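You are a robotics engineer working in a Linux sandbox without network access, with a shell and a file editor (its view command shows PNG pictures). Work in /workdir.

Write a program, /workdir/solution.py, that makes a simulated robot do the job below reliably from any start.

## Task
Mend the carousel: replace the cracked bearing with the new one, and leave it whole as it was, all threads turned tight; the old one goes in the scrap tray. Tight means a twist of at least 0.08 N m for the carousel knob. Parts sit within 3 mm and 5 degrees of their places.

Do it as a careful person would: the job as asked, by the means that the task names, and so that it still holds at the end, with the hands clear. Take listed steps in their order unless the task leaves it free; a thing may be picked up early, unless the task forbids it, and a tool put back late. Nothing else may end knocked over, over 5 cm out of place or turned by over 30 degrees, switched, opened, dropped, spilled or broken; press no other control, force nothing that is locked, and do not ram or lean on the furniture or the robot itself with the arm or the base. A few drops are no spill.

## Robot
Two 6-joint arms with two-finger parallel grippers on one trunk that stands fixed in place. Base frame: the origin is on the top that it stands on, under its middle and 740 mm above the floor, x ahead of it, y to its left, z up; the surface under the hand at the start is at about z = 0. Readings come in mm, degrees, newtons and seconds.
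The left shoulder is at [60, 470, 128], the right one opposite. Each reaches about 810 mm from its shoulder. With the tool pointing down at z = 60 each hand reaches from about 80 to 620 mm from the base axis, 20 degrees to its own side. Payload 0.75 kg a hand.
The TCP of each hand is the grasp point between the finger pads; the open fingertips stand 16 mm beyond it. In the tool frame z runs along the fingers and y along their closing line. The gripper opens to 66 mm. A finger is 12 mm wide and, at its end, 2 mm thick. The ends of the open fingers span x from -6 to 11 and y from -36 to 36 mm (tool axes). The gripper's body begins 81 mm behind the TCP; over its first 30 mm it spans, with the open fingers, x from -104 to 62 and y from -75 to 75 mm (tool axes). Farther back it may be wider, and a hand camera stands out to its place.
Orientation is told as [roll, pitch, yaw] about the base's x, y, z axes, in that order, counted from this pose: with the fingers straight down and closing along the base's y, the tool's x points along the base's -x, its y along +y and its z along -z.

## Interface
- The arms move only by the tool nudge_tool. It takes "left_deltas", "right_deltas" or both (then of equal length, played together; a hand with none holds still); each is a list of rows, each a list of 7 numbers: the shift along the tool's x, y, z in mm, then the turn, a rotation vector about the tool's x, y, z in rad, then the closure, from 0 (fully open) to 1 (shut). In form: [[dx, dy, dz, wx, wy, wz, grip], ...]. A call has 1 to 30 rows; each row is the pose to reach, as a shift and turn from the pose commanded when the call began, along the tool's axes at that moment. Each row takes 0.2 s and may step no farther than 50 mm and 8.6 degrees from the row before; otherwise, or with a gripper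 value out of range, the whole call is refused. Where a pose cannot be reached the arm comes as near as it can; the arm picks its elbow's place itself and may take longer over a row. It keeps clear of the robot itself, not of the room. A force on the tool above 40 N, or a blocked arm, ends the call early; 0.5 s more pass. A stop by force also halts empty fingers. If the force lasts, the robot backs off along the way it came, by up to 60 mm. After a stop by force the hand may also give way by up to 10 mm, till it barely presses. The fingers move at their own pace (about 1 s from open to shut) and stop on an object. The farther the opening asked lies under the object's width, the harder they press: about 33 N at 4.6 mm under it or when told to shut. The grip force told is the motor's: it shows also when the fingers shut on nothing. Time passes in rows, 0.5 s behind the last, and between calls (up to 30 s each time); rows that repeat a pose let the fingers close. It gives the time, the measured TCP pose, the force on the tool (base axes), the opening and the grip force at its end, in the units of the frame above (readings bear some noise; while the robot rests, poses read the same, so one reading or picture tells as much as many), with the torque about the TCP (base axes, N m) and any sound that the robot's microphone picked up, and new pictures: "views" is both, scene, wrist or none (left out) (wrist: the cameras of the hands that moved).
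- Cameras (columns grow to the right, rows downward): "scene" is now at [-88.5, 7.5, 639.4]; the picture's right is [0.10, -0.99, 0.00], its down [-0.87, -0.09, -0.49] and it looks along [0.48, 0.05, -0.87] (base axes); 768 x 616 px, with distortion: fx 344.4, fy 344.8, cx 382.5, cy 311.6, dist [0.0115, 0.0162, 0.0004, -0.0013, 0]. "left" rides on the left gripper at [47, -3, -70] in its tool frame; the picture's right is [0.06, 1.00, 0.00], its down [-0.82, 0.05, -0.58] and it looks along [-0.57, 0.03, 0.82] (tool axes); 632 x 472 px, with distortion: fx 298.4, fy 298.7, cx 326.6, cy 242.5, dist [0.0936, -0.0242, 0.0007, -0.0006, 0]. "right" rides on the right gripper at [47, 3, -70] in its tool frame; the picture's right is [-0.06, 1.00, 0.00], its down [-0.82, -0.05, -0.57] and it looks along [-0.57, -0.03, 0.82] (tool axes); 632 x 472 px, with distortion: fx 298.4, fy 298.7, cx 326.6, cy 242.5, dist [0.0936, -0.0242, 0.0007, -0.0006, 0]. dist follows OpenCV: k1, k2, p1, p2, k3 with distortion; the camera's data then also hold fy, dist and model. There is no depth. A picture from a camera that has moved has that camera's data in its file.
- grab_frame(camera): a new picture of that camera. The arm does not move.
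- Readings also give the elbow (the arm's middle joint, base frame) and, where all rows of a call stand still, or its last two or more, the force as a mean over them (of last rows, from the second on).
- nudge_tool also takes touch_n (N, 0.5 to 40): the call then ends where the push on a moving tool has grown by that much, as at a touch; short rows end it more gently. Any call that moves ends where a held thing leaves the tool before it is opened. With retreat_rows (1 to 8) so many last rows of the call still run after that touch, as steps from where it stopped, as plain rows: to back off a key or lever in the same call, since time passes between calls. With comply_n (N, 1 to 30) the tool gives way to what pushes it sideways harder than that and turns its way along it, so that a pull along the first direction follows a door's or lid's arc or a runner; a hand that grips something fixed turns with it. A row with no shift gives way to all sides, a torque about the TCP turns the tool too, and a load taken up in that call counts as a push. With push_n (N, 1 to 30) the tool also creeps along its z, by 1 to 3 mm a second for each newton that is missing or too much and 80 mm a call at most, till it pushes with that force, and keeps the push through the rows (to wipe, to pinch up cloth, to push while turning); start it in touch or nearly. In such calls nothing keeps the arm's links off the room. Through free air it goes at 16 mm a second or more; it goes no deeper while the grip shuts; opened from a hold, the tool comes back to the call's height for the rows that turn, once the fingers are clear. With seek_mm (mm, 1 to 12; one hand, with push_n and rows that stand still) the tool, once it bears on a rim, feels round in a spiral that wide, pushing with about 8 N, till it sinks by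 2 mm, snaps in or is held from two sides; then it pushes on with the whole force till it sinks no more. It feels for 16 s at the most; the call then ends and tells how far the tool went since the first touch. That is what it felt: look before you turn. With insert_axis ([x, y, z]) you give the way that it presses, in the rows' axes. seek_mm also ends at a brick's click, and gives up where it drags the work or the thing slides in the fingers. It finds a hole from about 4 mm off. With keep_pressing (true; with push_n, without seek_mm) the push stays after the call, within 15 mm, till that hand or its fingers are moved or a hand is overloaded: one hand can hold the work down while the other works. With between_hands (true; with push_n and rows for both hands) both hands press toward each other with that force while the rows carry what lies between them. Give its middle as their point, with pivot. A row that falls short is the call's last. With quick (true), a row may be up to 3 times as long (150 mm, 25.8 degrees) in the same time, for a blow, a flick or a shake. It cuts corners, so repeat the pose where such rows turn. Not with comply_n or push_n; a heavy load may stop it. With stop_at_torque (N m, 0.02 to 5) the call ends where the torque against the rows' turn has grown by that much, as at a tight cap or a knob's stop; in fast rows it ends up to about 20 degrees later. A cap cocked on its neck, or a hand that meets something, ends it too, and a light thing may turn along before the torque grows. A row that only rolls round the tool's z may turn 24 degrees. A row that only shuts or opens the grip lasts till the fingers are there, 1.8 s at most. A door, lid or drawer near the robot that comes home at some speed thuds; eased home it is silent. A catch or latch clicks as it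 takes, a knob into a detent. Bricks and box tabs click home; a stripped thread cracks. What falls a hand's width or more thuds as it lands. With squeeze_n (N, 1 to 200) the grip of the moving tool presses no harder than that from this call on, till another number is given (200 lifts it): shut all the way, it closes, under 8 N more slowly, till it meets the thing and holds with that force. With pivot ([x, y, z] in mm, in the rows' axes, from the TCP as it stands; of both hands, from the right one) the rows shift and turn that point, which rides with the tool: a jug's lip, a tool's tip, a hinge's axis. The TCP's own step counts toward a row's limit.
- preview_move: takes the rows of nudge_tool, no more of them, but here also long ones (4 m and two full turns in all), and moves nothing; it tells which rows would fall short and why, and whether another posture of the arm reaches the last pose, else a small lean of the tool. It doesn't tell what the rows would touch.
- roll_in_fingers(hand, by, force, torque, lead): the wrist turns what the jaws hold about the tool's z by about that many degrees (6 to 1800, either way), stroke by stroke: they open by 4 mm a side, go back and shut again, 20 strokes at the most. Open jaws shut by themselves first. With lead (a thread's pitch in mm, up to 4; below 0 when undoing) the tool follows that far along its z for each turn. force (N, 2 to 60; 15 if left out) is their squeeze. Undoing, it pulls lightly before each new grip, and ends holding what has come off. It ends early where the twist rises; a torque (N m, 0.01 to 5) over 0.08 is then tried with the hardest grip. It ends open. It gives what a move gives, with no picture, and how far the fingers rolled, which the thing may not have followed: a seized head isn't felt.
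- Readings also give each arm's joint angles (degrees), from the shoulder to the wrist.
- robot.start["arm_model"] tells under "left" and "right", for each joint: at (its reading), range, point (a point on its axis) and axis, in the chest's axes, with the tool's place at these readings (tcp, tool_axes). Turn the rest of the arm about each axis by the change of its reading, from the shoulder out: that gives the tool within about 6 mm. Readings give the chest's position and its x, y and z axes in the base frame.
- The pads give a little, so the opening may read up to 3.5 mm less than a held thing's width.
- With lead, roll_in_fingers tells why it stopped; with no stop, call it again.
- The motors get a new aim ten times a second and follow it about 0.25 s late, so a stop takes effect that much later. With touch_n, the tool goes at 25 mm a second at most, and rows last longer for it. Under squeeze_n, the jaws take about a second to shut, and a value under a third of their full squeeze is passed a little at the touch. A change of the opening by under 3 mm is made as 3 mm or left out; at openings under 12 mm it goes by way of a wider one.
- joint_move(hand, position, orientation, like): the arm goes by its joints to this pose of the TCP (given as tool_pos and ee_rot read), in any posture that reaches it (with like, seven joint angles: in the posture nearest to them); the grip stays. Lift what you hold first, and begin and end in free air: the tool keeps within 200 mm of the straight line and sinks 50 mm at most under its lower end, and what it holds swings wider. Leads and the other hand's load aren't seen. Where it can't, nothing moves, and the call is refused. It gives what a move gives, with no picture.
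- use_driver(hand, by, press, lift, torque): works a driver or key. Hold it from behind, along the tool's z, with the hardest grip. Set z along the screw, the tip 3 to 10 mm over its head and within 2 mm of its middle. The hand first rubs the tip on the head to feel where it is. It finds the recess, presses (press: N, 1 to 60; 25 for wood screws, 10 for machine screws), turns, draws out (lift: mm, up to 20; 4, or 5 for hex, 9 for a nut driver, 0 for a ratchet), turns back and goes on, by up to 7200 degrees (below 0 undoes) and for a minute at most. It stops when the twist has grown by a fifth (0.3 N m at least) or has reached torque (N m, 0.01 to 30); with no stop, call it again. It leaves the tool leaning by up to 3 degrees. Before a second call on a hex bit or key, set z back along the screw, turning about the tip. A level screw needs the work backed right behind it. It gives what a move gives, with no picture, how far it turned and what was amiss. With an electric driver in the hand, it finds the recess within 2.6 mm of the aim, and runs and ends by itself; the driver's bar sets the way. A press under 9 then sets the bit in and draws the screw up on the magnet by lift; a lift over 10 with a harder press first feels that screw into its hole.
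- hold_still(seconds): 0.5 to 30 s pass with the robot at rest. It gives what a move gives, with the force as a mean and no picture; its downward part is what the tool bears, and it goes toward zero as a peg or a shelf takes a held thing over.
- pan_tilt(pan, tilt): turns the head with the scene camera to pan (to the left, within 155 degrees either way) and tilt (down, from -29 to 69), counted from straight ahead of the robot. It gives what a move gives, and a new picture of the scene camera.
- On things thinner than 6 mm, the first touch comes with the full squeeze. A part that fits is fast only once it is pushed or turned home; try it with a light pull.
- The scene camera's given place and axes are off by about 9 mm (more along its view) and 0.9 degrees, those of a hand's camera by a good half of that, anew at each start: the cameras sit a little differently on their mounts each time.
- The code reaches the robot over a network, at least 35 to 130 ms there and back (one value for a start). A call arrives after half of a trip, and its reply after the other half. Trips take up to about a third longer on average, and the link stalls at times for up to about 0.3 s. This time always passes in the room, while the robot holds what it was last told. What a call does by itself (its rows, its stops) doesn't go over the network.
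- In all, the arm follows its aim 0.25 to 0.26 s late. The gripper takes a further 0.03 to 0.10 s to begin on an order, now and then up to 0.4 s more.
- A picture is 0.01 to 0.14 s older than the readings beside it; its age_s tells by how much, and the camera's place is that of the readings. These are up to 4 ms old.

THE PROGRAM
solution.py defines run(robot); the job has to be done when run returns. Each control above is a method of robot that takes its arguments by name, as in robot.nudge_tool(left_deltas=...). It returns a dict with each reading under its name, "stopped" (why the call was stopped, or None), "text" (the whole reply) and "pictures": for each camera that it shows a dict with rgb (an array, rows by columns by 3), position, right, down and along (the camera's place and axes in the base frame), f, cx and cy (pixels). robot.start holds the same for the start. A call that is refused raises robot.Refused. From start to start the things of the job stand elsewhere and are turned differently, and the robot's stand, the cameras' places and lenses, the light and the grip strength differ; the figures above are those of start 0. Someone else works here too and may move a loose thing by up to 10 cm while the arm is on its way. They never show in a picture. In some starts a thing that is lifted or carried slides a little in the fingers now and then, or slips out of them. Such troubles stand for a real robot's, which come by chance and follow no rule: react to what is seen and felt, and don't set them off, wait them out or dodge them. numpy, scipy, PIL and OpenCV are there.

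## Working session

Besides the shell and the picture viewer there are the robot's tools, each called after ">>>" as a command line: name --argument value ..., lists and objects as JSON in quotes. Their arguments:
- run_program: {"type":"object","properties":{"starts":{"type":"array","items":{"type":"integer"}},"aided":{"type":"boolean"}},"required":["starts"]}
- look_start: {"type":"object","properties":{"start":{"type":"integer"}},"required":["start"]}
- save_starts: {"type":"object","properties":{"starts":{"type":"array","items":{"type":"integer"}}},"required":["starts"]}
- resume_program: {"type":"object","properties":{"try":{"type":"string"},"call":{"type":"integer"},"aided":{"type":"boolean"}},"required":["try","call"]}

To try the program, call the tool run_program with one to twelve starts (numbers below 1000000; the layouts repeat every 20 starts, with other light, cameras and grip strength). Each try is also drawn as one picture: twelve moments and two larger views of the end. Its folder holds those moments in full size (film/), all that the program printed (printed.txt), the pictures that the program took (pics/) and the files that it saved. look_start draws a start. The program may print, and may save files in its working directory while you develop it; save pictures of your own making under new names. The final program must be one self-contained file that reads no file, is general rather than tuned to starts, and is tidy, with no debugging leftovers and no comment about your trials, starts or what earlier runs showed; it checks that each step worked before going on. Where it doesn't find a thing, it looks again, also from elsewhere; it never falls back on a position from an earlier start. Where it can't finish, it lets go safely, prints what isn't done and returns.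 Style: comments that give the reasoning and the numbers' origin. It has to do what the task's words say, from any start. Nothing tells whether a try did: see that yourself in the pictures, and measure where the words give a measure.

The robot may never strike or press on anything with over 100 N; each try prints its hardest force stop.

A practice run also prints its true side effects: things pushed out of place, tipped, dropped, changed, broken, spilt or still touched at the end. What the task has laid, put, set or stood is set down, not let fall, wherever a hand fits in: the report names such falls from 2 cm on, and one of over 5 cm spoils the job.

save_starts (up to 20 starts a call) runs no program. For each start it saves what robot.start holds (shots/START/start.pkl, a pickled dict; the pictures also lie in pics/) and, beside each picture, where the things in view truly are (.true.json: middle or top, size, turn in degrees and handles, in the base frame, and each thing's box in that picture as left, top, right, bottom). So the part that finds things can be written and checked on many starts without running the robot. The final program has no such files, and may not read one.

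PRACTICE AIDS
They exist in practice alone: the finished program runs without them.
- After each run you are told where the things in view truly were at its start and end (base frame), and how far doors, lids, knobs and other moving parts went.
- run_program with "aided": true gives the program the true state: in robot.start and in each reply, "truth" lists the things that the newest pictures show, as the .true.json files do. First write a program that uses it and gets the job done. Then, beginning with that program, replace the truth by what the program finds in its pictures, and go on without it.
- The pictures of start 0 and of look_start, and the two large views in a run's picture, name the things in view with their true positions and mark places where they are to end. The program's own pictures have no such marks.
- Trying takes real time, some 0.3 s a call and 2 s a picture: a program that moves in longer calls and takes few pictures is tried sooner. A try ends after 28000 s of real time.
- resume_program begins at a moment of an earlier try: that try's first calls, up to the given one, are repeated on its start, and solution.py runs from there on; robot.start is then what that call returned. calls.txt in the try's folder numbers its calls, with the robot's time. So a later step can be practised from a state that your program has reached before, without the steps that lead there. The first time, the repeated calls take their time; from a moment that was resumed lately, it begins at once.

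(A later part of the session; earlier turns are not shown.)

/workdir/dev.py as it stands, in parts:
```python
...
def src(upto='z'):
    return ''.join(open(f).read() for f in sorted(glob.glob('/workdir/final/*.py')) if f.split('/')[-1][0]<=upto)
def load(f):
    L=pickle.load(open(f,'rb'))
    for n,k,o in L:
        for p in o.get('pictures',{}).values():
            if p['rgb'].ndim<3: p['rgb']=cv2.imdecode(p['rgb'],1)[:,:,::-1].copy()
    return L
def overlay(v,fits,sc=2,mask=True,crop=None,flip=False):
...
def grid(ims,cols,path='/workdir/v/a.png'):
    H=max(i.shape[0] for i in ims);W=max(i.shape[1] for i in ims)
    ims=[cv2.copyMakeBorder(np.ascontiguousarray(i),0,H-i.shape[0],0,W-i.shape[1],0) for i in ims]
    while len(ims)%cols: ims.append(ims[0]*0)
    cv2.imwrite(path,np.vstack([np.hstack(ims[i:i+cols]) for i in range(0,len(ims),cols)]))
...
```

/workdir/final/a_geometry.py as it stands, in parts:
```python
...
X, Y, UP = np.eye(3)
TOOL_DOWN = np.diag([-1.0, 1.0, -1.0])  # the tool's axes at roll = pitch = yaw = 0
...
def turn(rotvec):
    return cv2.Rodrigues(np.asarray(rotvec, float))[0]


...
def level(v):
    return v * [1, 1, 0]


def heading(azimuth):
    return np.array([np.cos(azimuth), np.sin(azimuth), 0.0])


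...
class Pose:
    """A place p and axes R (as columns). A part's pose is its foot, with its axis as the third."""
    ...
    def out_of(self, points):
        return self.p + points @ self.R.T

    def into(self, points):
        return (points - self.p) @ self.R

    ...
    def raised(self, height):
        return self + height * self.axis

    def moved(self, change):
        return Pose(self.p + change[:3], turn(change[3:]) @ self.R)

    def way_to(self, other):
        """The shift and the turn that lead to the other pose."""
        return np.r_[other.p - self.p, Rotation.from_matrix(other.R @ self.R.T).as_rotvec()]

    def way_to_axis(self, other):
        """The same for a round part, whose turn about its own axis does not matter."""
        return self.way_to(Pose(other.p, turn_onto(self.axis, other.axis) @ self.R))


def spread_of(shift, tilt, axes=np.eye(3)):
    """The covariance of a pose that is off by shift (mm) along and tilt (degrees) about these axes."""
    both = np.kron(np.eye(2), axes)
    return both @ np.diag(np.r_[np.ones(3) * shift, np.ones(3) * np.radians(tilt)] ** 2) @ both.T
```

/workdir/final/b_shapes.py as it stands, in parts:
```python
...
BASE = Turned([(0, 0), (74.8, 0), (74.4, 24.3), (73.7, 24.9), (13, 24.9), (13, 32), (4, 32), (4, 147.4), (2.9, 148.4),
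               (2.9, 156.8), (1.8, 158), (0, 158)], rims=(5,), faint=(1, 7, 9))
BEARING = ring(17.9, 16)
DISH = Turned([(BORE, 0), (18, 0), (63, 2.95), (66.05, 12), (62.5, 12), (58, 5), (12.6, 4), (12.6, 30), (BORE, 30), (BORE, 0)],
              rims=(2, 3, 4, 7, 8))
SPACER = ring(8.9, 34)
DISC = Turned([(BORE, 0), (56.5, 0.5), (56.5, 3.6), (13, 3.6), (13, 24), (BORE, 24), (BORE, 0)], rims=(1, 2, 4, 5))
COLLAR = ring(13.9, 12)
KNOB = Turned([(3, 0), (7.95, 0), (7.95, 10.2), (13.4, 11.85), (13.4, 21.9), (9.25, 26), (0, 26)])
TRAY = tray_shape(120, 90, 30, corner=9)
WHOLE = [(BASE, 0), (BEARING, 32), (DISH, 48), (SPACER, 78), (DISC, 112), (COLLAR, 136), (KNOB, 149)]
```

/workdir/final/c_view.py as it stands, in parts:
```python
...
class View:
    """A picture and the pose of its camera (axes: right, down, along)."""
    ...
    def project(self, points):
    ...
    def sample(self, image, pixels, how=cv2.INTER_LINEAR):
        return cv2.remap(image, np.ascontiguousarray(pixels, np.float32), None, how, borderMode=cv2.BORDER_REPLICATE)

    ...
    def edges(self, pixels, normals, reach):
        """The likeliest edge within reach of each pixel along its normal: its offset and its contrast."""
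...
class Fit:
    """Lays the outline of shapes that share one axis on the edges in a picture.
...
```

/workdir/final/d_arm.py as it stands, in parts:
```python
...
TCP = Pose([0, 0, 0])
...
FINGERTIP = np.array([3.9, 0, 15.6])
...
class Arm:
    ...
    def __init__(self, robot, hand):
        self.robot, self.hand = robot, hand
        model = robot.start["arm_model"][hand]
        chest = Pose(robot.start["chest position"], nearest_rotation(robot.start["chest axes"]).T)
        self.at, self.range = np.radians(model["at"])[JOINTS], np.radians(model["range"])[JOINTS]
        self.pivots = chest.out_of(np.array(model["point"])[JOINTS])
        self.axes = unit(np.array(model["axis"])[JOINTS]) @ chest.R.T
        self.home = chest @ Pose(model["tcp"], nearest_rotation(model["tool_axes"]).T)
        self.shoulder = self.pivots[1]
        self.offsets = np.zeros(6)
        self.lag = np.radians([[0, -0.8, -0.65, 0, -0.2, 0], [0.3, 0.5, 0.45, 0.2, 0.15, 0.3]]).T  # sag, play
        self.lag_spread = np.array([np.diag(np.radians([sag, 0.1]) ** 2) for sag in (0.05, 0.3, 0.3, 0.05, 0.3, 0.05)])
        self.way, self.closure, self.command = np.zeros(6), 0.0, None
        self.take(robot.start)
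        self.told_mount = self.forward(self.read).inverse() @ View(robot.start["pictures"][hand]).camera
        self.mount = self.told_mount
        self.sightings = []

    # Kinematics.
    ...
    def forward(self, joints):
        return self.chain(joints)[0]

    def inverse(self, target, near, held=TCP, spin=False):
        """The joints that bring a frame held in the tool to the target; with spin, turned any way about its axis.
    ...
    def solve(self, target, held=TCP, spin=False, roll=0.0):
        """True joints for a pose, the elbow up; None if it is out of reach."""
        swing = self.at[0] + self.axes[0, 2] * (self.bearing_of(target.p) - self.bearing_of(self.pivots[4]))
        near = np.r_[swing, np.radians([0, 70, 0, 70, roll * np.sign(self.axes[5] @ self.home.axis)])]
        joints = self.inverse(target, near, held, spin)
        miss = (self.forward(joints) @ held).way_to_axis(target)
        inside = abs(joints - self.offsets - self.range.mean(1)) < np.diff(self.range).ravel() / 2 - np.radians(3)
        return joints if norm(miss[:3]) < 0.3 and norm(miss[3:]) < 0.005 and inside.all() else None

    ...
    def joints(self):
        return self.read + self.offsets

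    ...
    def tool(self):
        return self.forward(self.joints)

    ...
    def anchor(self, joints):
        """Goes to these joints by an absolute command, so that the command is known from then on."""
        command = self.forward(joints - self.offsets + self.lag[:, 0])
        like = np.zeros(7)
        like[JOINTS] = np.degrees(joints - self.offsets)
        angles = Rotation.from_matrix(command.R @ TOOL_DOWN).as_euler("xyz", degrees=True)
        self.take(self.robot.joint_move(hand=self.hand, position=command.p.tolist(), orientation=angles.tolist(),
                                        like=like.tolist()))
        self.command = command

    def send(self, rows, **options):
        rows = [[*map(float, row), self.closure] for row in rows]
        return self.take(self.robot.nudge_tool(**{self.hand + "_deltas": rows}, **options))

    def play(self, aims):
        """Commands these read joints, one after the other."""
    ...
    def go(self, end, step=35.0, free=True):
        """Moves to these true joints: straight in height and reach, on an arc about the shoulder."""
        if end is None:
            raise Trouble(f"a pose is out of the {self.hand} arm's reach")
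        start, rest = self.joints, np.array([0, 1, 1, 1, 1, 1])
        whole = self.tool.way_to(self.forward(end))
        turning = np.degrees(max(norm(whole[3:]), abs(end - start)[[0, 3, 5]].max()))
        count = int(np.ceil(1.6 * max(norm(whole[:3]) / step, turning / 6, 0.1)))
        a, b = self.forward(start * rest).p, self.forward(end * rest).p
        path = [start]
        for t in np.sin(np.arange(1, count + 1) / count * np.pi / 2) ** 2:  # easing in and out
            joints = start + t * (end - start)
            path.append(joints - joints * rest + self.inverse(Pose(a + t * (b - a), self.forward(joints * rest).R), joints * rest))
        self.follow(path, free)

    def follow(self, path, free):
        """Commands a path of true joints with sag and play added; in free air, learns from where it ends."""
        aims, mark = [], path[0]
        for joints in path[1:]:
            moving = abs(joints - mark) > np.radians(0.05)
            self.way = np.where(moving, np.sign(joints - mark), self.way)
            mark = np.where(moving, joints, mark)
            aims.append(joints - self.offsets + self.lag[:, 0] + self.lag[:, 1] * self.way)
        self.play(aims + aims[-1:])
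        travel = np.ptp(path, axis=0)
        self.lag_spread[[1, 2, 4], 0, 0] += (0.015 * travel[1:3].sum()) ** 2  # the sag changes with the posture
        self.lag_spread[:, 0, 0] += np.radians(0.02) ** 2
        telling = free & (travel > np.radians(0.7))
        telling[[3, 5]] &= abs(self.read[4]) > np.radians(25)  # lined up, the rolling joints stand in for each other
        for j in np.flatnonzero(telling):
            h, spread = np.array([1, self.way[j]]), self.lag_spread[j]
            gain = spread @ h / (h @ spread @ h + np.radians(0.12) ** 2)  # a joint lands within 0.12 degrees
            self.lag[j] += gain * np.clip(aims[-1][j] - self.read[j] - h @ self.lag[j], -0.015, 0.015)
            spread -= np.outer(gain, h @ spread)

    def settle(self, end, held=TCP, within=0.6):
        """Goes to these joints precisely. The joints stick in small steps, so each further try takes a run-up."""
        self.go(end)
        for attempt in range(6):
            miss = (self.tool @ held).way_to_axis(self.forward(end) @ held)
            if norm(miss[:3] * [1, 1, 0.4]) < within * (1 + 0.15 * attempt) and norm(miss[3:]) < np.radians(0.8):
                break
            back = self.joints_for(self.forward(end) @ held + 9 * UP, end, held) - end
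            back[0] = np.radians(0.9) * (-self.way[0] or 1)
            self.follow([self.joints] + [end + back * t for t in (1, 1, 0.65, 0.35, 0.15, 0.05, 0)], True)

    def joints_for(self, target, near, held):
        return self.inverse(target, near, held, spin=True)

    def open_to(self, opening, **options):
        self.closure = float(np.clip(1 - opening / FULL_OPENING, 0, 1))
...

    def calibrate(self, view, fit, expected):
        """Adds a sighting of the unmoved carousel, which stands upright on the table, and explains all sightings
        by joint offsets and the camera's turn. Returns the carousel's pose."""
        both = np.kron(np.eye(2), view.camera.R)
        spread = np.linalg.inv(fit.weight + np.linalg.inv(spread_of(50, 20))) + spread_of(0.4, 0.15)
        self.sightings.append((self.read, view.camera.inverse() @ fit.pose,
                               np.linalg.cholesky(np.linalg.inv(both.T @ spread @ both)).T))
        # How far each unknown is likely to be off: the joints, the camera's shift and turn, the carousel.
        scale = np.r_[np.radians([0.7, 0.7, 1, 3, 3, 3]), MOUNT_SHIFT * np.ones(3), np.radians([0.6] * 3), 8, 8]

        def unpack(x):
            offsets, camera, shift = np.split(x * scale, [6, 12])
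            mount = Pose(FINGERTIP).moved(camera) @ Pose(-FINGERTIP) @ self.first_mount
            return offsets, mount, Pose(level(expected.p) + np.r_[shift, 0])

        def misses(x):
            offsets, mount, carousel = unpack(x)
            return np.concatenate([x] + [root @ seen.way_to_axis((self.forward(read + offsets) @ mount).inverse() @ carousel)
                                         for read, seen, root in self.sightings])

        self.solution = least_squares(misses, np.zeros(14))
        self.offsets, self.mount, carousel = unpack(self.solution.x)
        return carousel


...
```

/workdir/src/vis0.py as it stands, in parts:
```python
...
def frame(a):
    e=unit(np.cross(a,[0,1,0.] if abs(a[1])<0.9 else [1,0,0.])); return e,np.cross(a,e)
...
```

View /workdir/v/a.png

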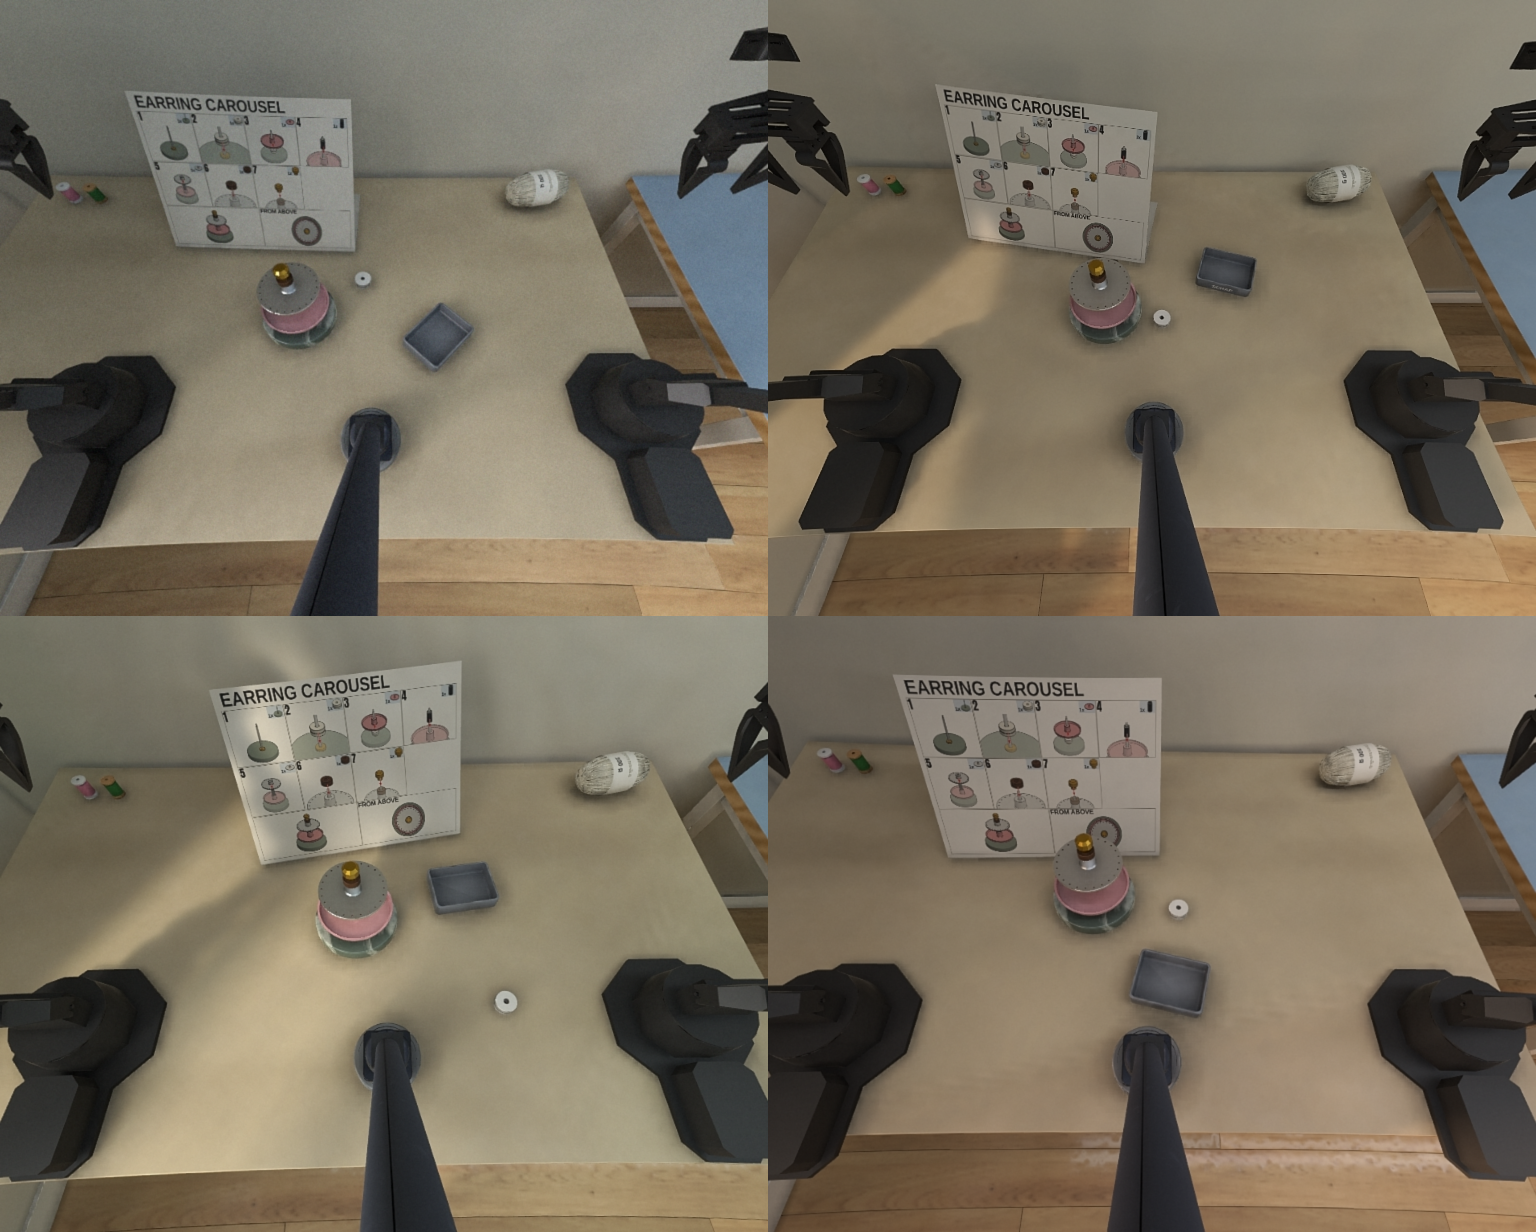

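```bash
cd /workdir && cat > t/scenes.py <<'E'
from dev import *
import os
S=[]
for run in sorted(os.listdir('runs')):
    if not os.path.exists(f'runs/{run}/log.pkl') or int(run[:3])<8 or int(run[:3])==9: continue
    L=pickle.load(open(f'runs/{run}/log.pkl','rb')); T={}
    for n,k,o in L:
        for t in o.get('truth',[]) or []: T[t['name']]=t
        if n=='pan_tilt':
            p=o['pictures']['scene']; p['rgb']=cv2.imdecode(p['rgb'],1)[:,:,::-1].copy(); S.append((run,p,dict(T))); break
pickle.dump(S,open('scenes.pkl','wb')); print(len(S))
E
./py t/scenes.py; cat > t/a.py <<'E'
from dev import *
exec(src('d'))
S=pickle.load(open('scenes.pkl','rb')); ims=[]
for run,p,T in S:
    v=View(p); G=np.stack(np.meshgrid(np.arange(80,400,5),np.arange(-330,330,5),0),-1).reshape(-1,3)
    lg=np.log(v.light+0.004); tab=np.median(v.sample(lg,v.project(G)[:,None])[:,0],0); c=lg-tab; F=np.dstack([c[...,0]-c[...,1],c[...,2]-c[...,1],c[...,1]])
    def col(P): return np.median(v.sample(F,v.project(np.array(P))[:,None])[:,0],0)
    car=Fit(v,WHOLE,Pose(level(np.array(T['marble carousel base']['centre']))),spread_of([10,10,6],1))
    nb=Fit(v,[(BEARING,0)],Pose(level(np.array(T['new bearing']['centre']))),spread_of([10,10,3],1))
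    t=T['scrap tray']; tr=Fit(v,[(TRAY,0)],Pose(level(np.array(t['centre'])),turn(np.radians(t['yaw'])*UP)),spread_of([10,10,3],[1,1,3]))
    lf=T['leaflet']; lp=Pose(level(np.array(lf['centre'])),turn(np.radians(lf['yaw'])*UP))
    print(run[-2:],'q',np.array([car.quality,nb.quality,tr.quality]),car.moved[:3],'pink',col([car.pose.p+[-45,y,54] for y in (-20,0,20)]),'white',col([nb.pose.p+11*heading(a)+16*UP for a in range(6)]),'tray',col([tr.pose.out_of(np.array([x,y,5])) for x in(-30,0,30) for y in(-20,0,20)]),'leaf',col([lp.out_of(np.array([x,-90,12])) for x in range(-190,190,20)]))
    if len(ims)<4: ims.append(np.clip(F[...,::-1]*[60,250,250]+128,0,255).astype(np.uint8)[100:480,100:700])
    if run=='010_start21': o1=overlay(v,[car,nb,tr],4,crop=(1200,500))
grid([np.vstack([np.hstack(ims[:2]),np.hstack(ims[2:])]),o1],1)
E
./py t/a.py
```

```text
12
10 q [0.83 0.81 0.54] [-16.35   5.85  -8.83] pink [ 0.49  0.49 -0.5 ] white [-0.17  0.37  1.03] tray [-0.28  0.55 -0.96] leaf [-0.11  0.22  0.04]
t7 q [0.85 0.94 0.63] [-2.64 -3.2  -4.27] pink [ 0.47  0.46 -0.62] white [-0.15  0.32  0.68] tray [-0.27  0.48 -1.05] leaf [-0.12  0.23  0.17]
20 q [0.81 0.92 0.84] [10.07  4.31  8.35] pink [ 0.46  0.48 -0.63] white [-0.2   0.35  0.72] tray [-0.31  0.5  -1.25] leaf [-0.06  0.01 -0.8 ]
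21 q [0.84 0.9  0.9 ] [ 6.45 -4.6   2.58] pink [ 0.51  0.56 -1.03] white [-0.13  0.27  0.9 ] tray [-0.19  0.45 -0.66] leaf [-0.17  0.31 -0.67]Traceback (most recent call last):
  File "/workdir/t/a.py", line 10, in <module>
    t=T['scrap tray']; tr=Fit(v,[(TRAY,0)],Pose(level(np.array(t['centre'])),turn(np.radians(t['yaw'])*UP)),spread_of([10,10,3],[1,1,3]))
      ~^^^^^^^^^^^^^^
KeyError: 'scrap tray'
```

```bash
cd /workdir && python - <<'E'
s=open('t/scenes.py').read()
s=s.replace("for t in o.get('truth',[]) or []: T[t['name']]=t\n","for t in o.get('truth',[]) or []: T.setdefault(t['name'],t)\n    for n,k,o in L:\n")
open('t/scenes.py','w').write(s)
E
./py t/scenes.py; ./py t/a.py
```

```text
12
10 q [0.83 0.81 0.54] [-16.35   5.85  -8.83] pink [ 0.49  0.49 -0.5 ] white [-0.17  0.37  1.03] tray [-0.28  0.55 -0.96] leaf [-0.11  0.22  0.04]
t7 q [0.85 0.94 0.63] [-2.64 -3.2  -4.27] pink [ 0.47  0.46 -0.62] white [-0.15  0.32  0.68] tray [-0.27  0.48 -1.05] leaf [-0.12  0.23  0.17]
20 q [0.81 0.92 0.84] [10.07  4.31  8.35] pink [ 0.46  0.48 -0.63] white [-0.2   0.35  0.72] tray [-0.31  0.5  -1.25] leaf [-0.06  0.01 -0.8 ]
21 q [0.84 0.9  0.9 ] [ 6.45 -4.6   2.58] pink [ 0.51  0.56 -1.03] white [-0.13  0.27  0.9 ] tray [-0.19  0.45 -0.66] leaf [-0.17  0.31 -0.67]
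22 q [0.79 0.91 0.59] [-12.57  21.75   0.79] pink [ 0.5   0.52 -0.61] white [-0.18  0.35  0.44] tray [-0.29  0.55 -1.02] leaf [-0.12  0.26  0.09]
23 q [0.81 0.95 0.82] [-1.   10.49  1.7 ] pink [ 0.51  0.5  -0.68] white [-0.16  0.34  0.62] tray [-0.26  0.51 -1.25] leaf [-0.11  0.24 -0.08]
24 q [0.84 0.92 0.58] [-7.21  7.05 -0.61] pink [ 0.49  0.49 -0.39] white [-0.19  0.33  0.84] tray [-0.27  0.51 -0.9 ] leaf [-0.12  0.22  0.21]
25 q [0.83 0.63 0.6 ] [  7.47  -4.81 -15.44] pink [ 0.48  0.52 -0.65] white [-0.17  0.35  0.74] tray [-0.29  0.55 -1.07] leaf [-0.12  0.24  0.13]
26 q [0.86 0.84 0.63] [-8.89  8.67  3.92] pink [ 0.48  0.51 -0.43] white [-0.17  0.34  0.78] tray [-0.27  0.52 -0.96] leaf [-0.12  0.27  0.29]
27 q [0.86 0.94 0.85] [ -8.15 -10.6    5.42] pink [ 0.52  0.5  -0.67] white [-0.16  0.34  0.7 ] tray [-0.26  0.53 -1.08] leaf [-0.11  0.26  0.1 ]
28 q [0.9  0.9  0.78] [ 9.31 -1.44  1.28] pink [ 0.51  0.44 -0.1 ] white [-0.19  0.36  0.67] tray [-0.29  0.53 -1.15] leaf [-0.07  0.18 -0.14]
29 q [0.82 0.88 0.9 ] [7.95 5.25 6.81] pink [ 0.51  0.52 -0.66] white [-0.16  0.34  0.68] tray [-0.28  0.54 -0.99] leaf [-0.03  0.09 -0.93]
```

View /workdir/v/a.png

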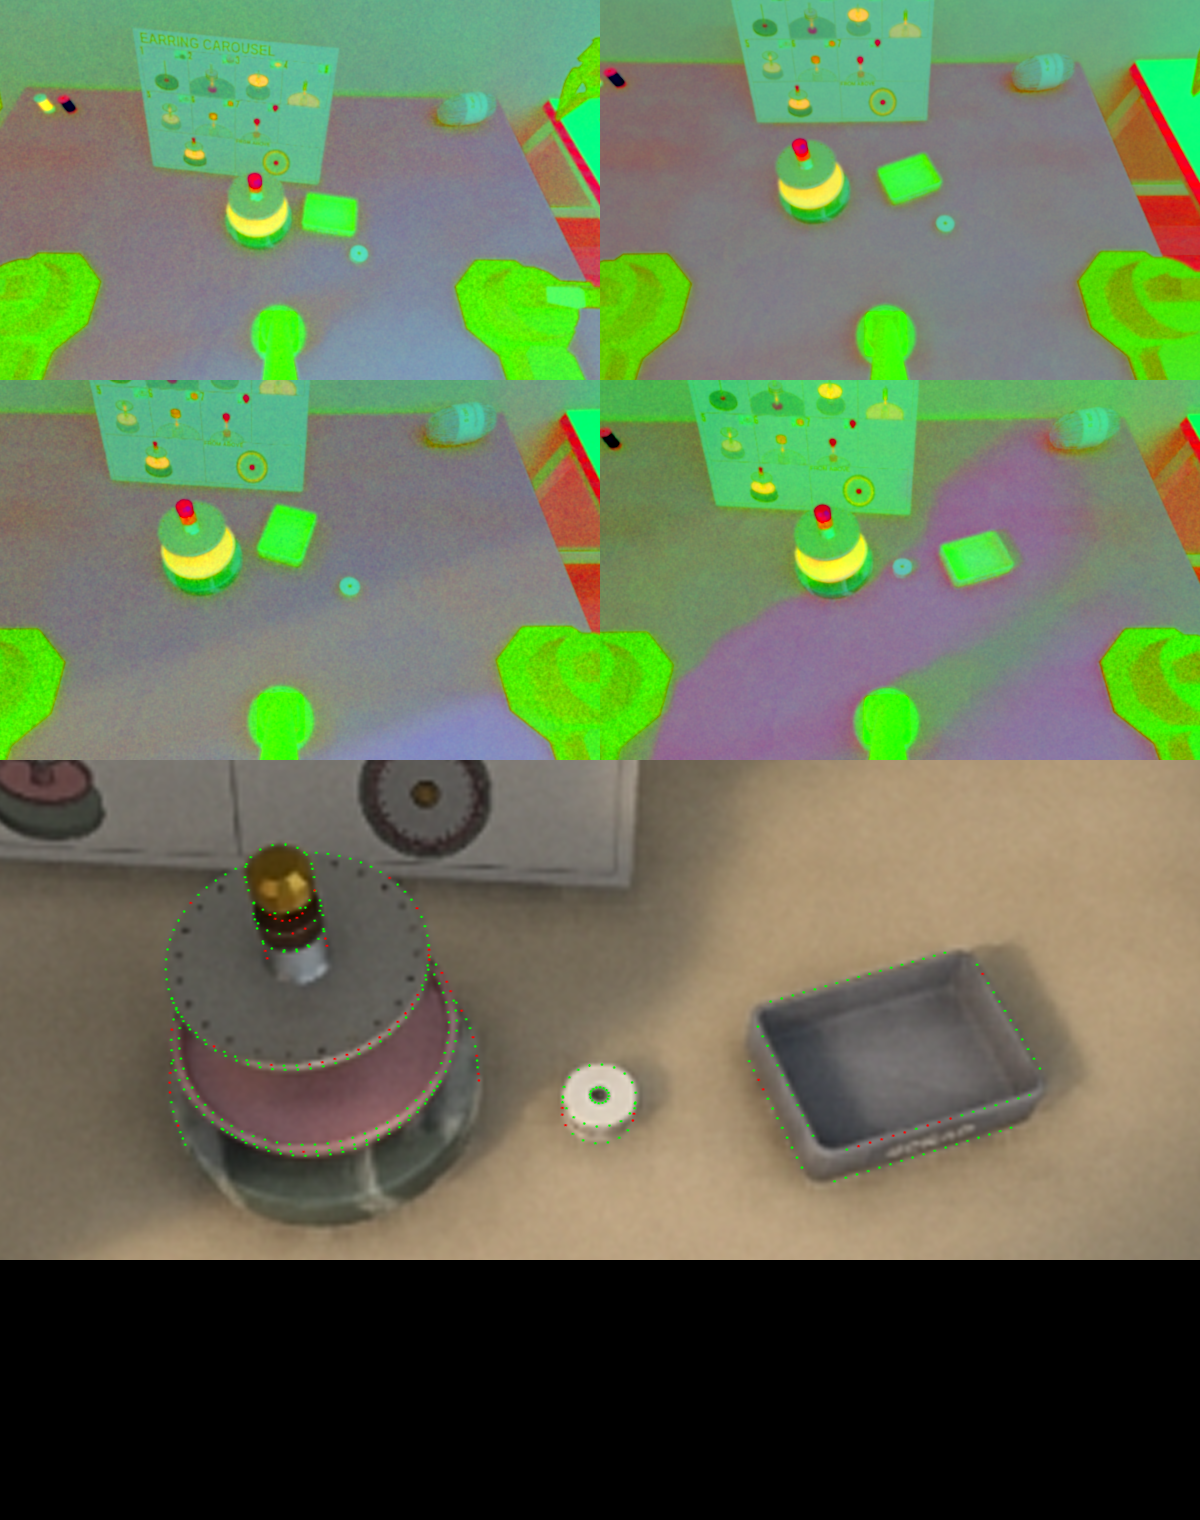

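```bash
cd /workdir && python - <<'E'
s=open('final/d_arm.py').read()
a=s.index('    def calibrate(self, view')
s=s[:a]+'''    # What Calibration needs: how far the joints and the camera's shift and turn are likely to be off.
    likely_errors = np.r_[np.radians([0.6, 0.5, 0.6, 2.5, 2, 3]), 0.3, 0.3, 0.3, np.radians([0.5, 0.5, 0.5])]

    def mount_with(self, errors):
        return Pose(FINGERTIP).moved(errors[6:]) @ Pose(-FINGERTIP) @ self.first_mount

    def camera_with(self, errors, read):
        return self.forward(read + errors[:6]) @ self.mount_with(errors)

    def adopt(self, errors):
        self.offsets, self.mount = errors[:6], self.mount_with(errors)


class Head:
    """The scene camera."""

    likely_errors = np.r_[6, 6, 8, np.radians([0.6, 0.6, 0.6])]

    def __init__(self, robot):
        self.robot, self.errors, self.read = robot, np.zeros(6), None

    def look(self, pan=0, tilt=62):
        view = View(self.robot.pan_tilt(pan=pan, tilt=tilt)["pictures"]["scene"])
        self.read = view.camera
        view.camera = self.camera_with(self.errors, self.read)
        return view

    def camera_with(self, errors, read):
        return read @ TCP.moved(errors)

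    def adopt(self, errors):
        self.errors = errors


class Calibration:
    """The carousel stands upright on the table and shows much outline: sightings of it, while it is still
    untouched, tell the errors of both arms and of the head, and bring all three into one frame."""

    def __init__(self, eyes, guess):
        self.eyes, self.guess, self.sightings = eyes, level(guess.p), []

    def add(self, eye, view, fit):
        """Returns the carousel's pose as all sightings so far give it."""
        both = np.kron(np.eye(2), view.camera.R)
        spread = np.linalg.inv(fit.weight + np.linalg.inv(spread_of(50, 20))) + spread_of(0.4, 0.15)
        root = np.linalg.cholesky(np.linalg.inv(both.T @ spread @ both)).T
        self.sightings.append((self.eyes.index(eye), eye.read, view.camera.inverse() @ fit.pose, root))
        scales = [e.likely_errors for e in self.eyes] + [np.array([50, 50])]

        def unpack(x):
            *errors, shift = np.split(x * np.concatenate(scales), np.cumsum([len(s) for s in scales[:-1]]))
            return errors, Pose(self.guess + np.r_[shift, 0])

        def misses(x):
            errors, carousel = unpack(x)
            return np.concatenate([x] + [
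                root @ seen.way_to_axis(self.eyes[i].camera_with(errors[i], read).inverse() @ carousel)
                for i, read, seen, root in self.sightings])

        self.result = least_squares(misses, np.zeros(sum(map(len, scales))))
        errors, carousel = unpack(self.result.x)
        for e, found in zip(self.eyes, errors):
            e.adopt(found)
        return carousel
'''
s=s.replace("        self.mount = self.told_mount\n        self.sightings = []\n","        self.mount = self.first_mount = self.told_mount\n")
s=s.replace('''            back = self.joints_for(self.forward(end) @ held + 9 * UP, end, held) - end
''','''            back = self.inverse(self.forward(end) + 9 * UP, end) - end
''').replace('''    def joints_for(self, target, near, held):
        return self.inverse(target, near, held, spin=True)

''','''    def lower(self, target, held, distance, step):
        """Lowers a held thing from the target's height by this distance, step by step, until something holds it up.

        The force reading is too rough for that; but a hand that is held up stays behind its command, and 3.5 mm
        (some 5 N) is more than sticking joints explain. Returns whether it was held up.
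        """
        for depth in np.linspace(0, distance, int(np.ceil(distance / step)) + 1)[1:]:
            aim = target.raised(-depth)
            self.go(self.inverse(aim, self.aim, held, spin=True), step=8, free=False)
            if aim.into((self.tool @ held).p)[2] > 3.5:
                return True
        return False

    def relax(self):
        """Commands the place where the hand is, so that it no longer presses."""
        self.aim = self.joints
        self.play([self.read + self.lag[:, 0]])

    def roll(self, degrees, pace=22, **options):
        """Turns the last joint alone. Returns whether the call was stopped before its end."""
        count = int(np.ceil(abs(degrees) / pace))
        for rows in np.array_split(np.arange(count), (count + 29) // 30):
            angles = np.radians(degrees) / count * np.arange(1, len(rows) + 1)
            before = self.tool
            stopped = self.send([[0, 0, 0, 0, 0, angle] for angle in angles], **options)["stopped"]
            angle = angles[-1]
            if stopped:
                angle += TCP.way_to((before @ Pose([0, 0, 0], turn(angle * UP))).inverse() @ self.tool)[5]
            self.command = self.command @ Pose([0, 0, 0], turn(angle * UP))
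            self.aim[5] += angle * self.roll_sense
            if stopped:
                return True
        return False

''')
s=s.replace("        self.shoulder = self.pivots[1]\n","        self.shoulder, self.roll_sense = self.pivots[1], np.sign(self.axes[5] @ self.home.axis)\n")
s=s.replace("roll * np.sign(self.axes[5] @ self.home.axis)","roll * self.roll_sense")
s=s.replace("        start, rest = self.joints, np.array([0, 1, 1, 1, 1, 1])\n        whole = self.tool.way_to(self.forward(end))",
"        start, rest = self.joints if free else self.aim, np.array([0, 1, 1, 1, 1, 1])\n        whole = self.forward(start).way_to(self.forward(end))")
s=s.replace("        self.play(aims + aims[-1:])\n","        self.aim = path[-1].copy()\n        self.play(aims + aims[-1:])\n")
s=s.replace("        self.command = command\n","        self.command, self.aim = command, joints.copy()\n")
s=s.replace("self.way, self.closure, self.command = np.zeros(6), 0.0, None","self.way, self.closure, self.command, self.aim = np.zeros(6), 0.0, None, None")
open('final/d_arm.py','w').write(s)

s=open('final/b_shapes.py').read()
s=s[:s.index('WHOLE = ')]+'''

class Thing:
    """colour: as tints() gives it. pose: where it was last seen, unless it is on the spindle."""

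    def __init__(self, name, shape, colour):
        self.name, self.shape, self.colour, self.pose = name, shape, np.array(colour), None


class Part(Thing):
    """seat: the height of its foot on the carousel. It is gripped grip mm above its foot, where it is width mm
    wide, with the fingers tilted so far that the spindle's top passes in front of the gripper's body."""

    def __init__(self, name, shape, colour, seat, grip, width, tilt):
        super().__init__(name, shape, colour)
        self.seat, self.grip, self.width, self.tilt = seat, grip, width, tilt
        R = TOOL_DOWN @ turn(np.radians(tilt) * Y)
        # Near the fingertips' middle; but a part that is to be rolled lies on the tool's own axis.
        self.held = Pose(np.array([3.9 if tilt else 0, 0, 10]) - grip * R[:, 2], R)
'''
open('final/b_shapes.py','w').write(s)
E
cat > final/e_table.py <<'E'


# ---------------------------------------------------------------- the table as a whole

CELL = 5.0
GRID = np.stack(np.meshgrid(np.arange(-100, 660, CELL), np.arange(-700, 700, CELL), [0.0], indexing="ij"), -1)[:, :, 0]


class Survey:
    """The table in a picture of the scene camera.

    tints: redness, blueness and brightness, as logarithms against the table's own colour, which cancels the light.
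    """

    def __init__(self, view):
        self.view, self.pixels = view, view.project(GRID)
        light = np.log(view.light + 0.004)
        before_robot = (abs(GRID[..., 0] - 230) < 170) & (abs(GRID[..., 1]) < 330)
        red, green, blue = np.moveaxis(light - np.median(view.sample(light, self.pixels)[before_robot], 0), -1, 0)
        self.tints = np.dstack([red - green, blue - green, green])

    def clearance(self):
        """For each cell of the grid, how far the bare table reaches round it."""
        smooth = cv2.GaussianBlur(self.tints, (0, 0), 1.5)
        # Sun and shade tint the table a little, and softly; things do so strongly, or have sharp edges.
        change = cv2.morphologyEx(smooth, cv2.MORPH_GRADIENT, np.ones((5, 5)))
        bare = (abs(smooth) < [0.25, 0.35, 1.6]).all(2) & (change < [0.12, 0.14, 0.4]).all(2) & (self.view.free > 0)
        bare = cv2.morphologyEx(self.view.sample(bare.astype(np.uint8), self.pixels, cv2.INTER_NEAREST),
                                cv2.MORPH_OPEN, np.ones((7, 7)))
        return CELL * cv2.distanceTransform(np.pad(bare, 1), cv2.DIST_L2, 5)[1:-1, 1:-1]

    def patches(self, thing, height):
        """Places where a patch of this thing's colour and size shows at this height, the likeliest first."""
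        likeness = np.exp(-0.5 * (((self.tints - thing.colour) / [0.16, 0.18, 0.55]) ** 2).sum(2)).astype(np.float32)
        above = self.view.sample(cv2.GaussianBlur(likeness, (0, 0), 1), self.view.project(GRID + height * UP))
        size = 0.6 * thing.shape.radius / CELL
        score = cv2.GaussianBlur(above, (0, 0), size) - cv2.GaussianBlur(above, (0, 0), 2.5 * size)
        peaks = np.argwhere((score == cv2.dilate(score, np.ones((9, 9)))) & (score > 0.05))
        return [GRID[i, j] for i, j in sorted(peaks, key=lambda p: -score[p[0], p[1]])[:6]]

    def find(self, thing, stack=None, height=None):
        """The best fit of an upright thing among the patches of its colour, or None."""
        stack = stack or [(thing.shape, 0)]
        yaws = np.arange(0, np.pi, np.pi / 12) if thing.shape is TRAY else [0]
        spread = spread_of([thing.shape.radius / 5 + 2] * 2 + [6], [1, 1, 8])
        for place in self.patches(thing, height or thing.shape.height * 0.7):
            fit = max((Fit(self.view, stack, Pose(place, turn(yaw * UP)), spread) for yaw in yaws), key=lambda f: f.quality)
            if fit.quality > 0.5:
                return fit
        return None
E
cat > t/a.py <<'E'
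from dev import *
exec(src('e'))
S=pickle.load(open('scenes.pkl','rb')); ims=[]
WHOLE = [(BASE, 0), (BEARING, 32), (DISH, 48), (SPACER, 78), (DISC, 112), (COLLAR, 136), (KNOB, 149)]
th={'marble carousel base':Thing('d',DISH,(0.49,0.5,-0.6)),'new bearing':Thing('b',BEARING,(-0.17,0.34,0.7)),'scrap tray':Thing('t',TRAY,(-0.28,0.53,-1.05))}
for run,p,T in S:
    t0=time.time(); s=Survey(View(p)); out=[]
    for nm,t in th.items():
        f=s.find(t,WHOLE,60) if nm[0]=='m' else s.find(t)
        if nm not in T: out.append('-'); continue
        out.append(None if f is None else (str(np.round(f.pose.p-level(np.array(T[nm]['centre'])))),round(f.quality,2),round((np.degrees(np.arctan2(f.pose.R[1,0],f.pose.R[0,0]))-T[nm]['yaw']+90)%180-90) if nm[0]=='s' else ''))
    c=s.clearance(); print(run[-2:],out,round(time.time()-t0,1))
    im=s.view.sample(s.view.rgb,s.pixels)[:,:,::-1].copy(); im[c==0]//=3; im[c>70,1]+=25; ims.append(cv2.resize(im[::-1,::-1],None,fx=1.5,fy=1.5))
grid(ims,4)
E
./py t/a.py
```

```text
10 [('[-17.   6.  -8.]', 0.82, ''), ('[-23.  10.  -2.]', 0.81, ''), None] 0.6
t7 [('[-4. -3. -3.]', 0.83, ''), ('[-2. -4. -3.]', 0.92, ''), ('[-1. -3. -7.]', 0.87, 1)] 0.3
20 [('[10.  4.  8.]', 0.81, ''), ('[16.  1. -1.]', 0.92, ''), ('[19.  6. -1.]', 0.81, 0)] 0.3
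21 [('[ 6. -5.  3.]', 0.84, ''), ('[ 9. -5. -2.]', 0.9, ''), ('[13. -7. -3.]', 0.95, 0)] 0.3
22 [('[-13.  22.   1.]', 0.81, ''), ('[-13.  22.  -1.]', 0.88, ''), ('[-9. 25. -0.]', 0.53, 0)] 0.3
23 [('[-2. 10.  2.]', 0.8, ''), ('[ 1.  9. -2.]', 0.95, ''), ('[ 5. 12. -4.]', 0.79, -1)] 0.3
24 [('[-8.  7. -0.]', 0.85, ''), ('[-7.  5. -2.]', 0.92, ''), ('[-5. 11. -2.]', 0.51, -7)] 0.3
25 [('[  7.  -5. -15.]', 0.81, ''), ('[-1. -3. -3.]', 0.69, ''), ('[-11.   4.  -0.]', 0.53, -14)] 0.3
26 [('[-9.  9.  4.]', 0.86, ''), ('[-2.  5. -1.]', 0.82, ''), ('[-2.  7. -4.]', 0.76, -1)] 0.3
27 [('[ -9. -11.   6.]', 0.87, ''), ('[ -7. -13.  -2.]', 0.94, ''), ('[ -6. -12.   0.]', 0.91, 0)] 0.3
28 [('[ 9. -1.  1.]', 0.89, ''), ('[15. -6. -1.]', 0.9, ''), ('[18. -4. -4.]', 0.68, 1)] 0.3
29 [('[8. 5. 7.]', 0.81, ''), ('[11.  5. -3.]', 0.88, ''), ('[  9.   3. -10.]', 0.66, -1)] 0.4
```

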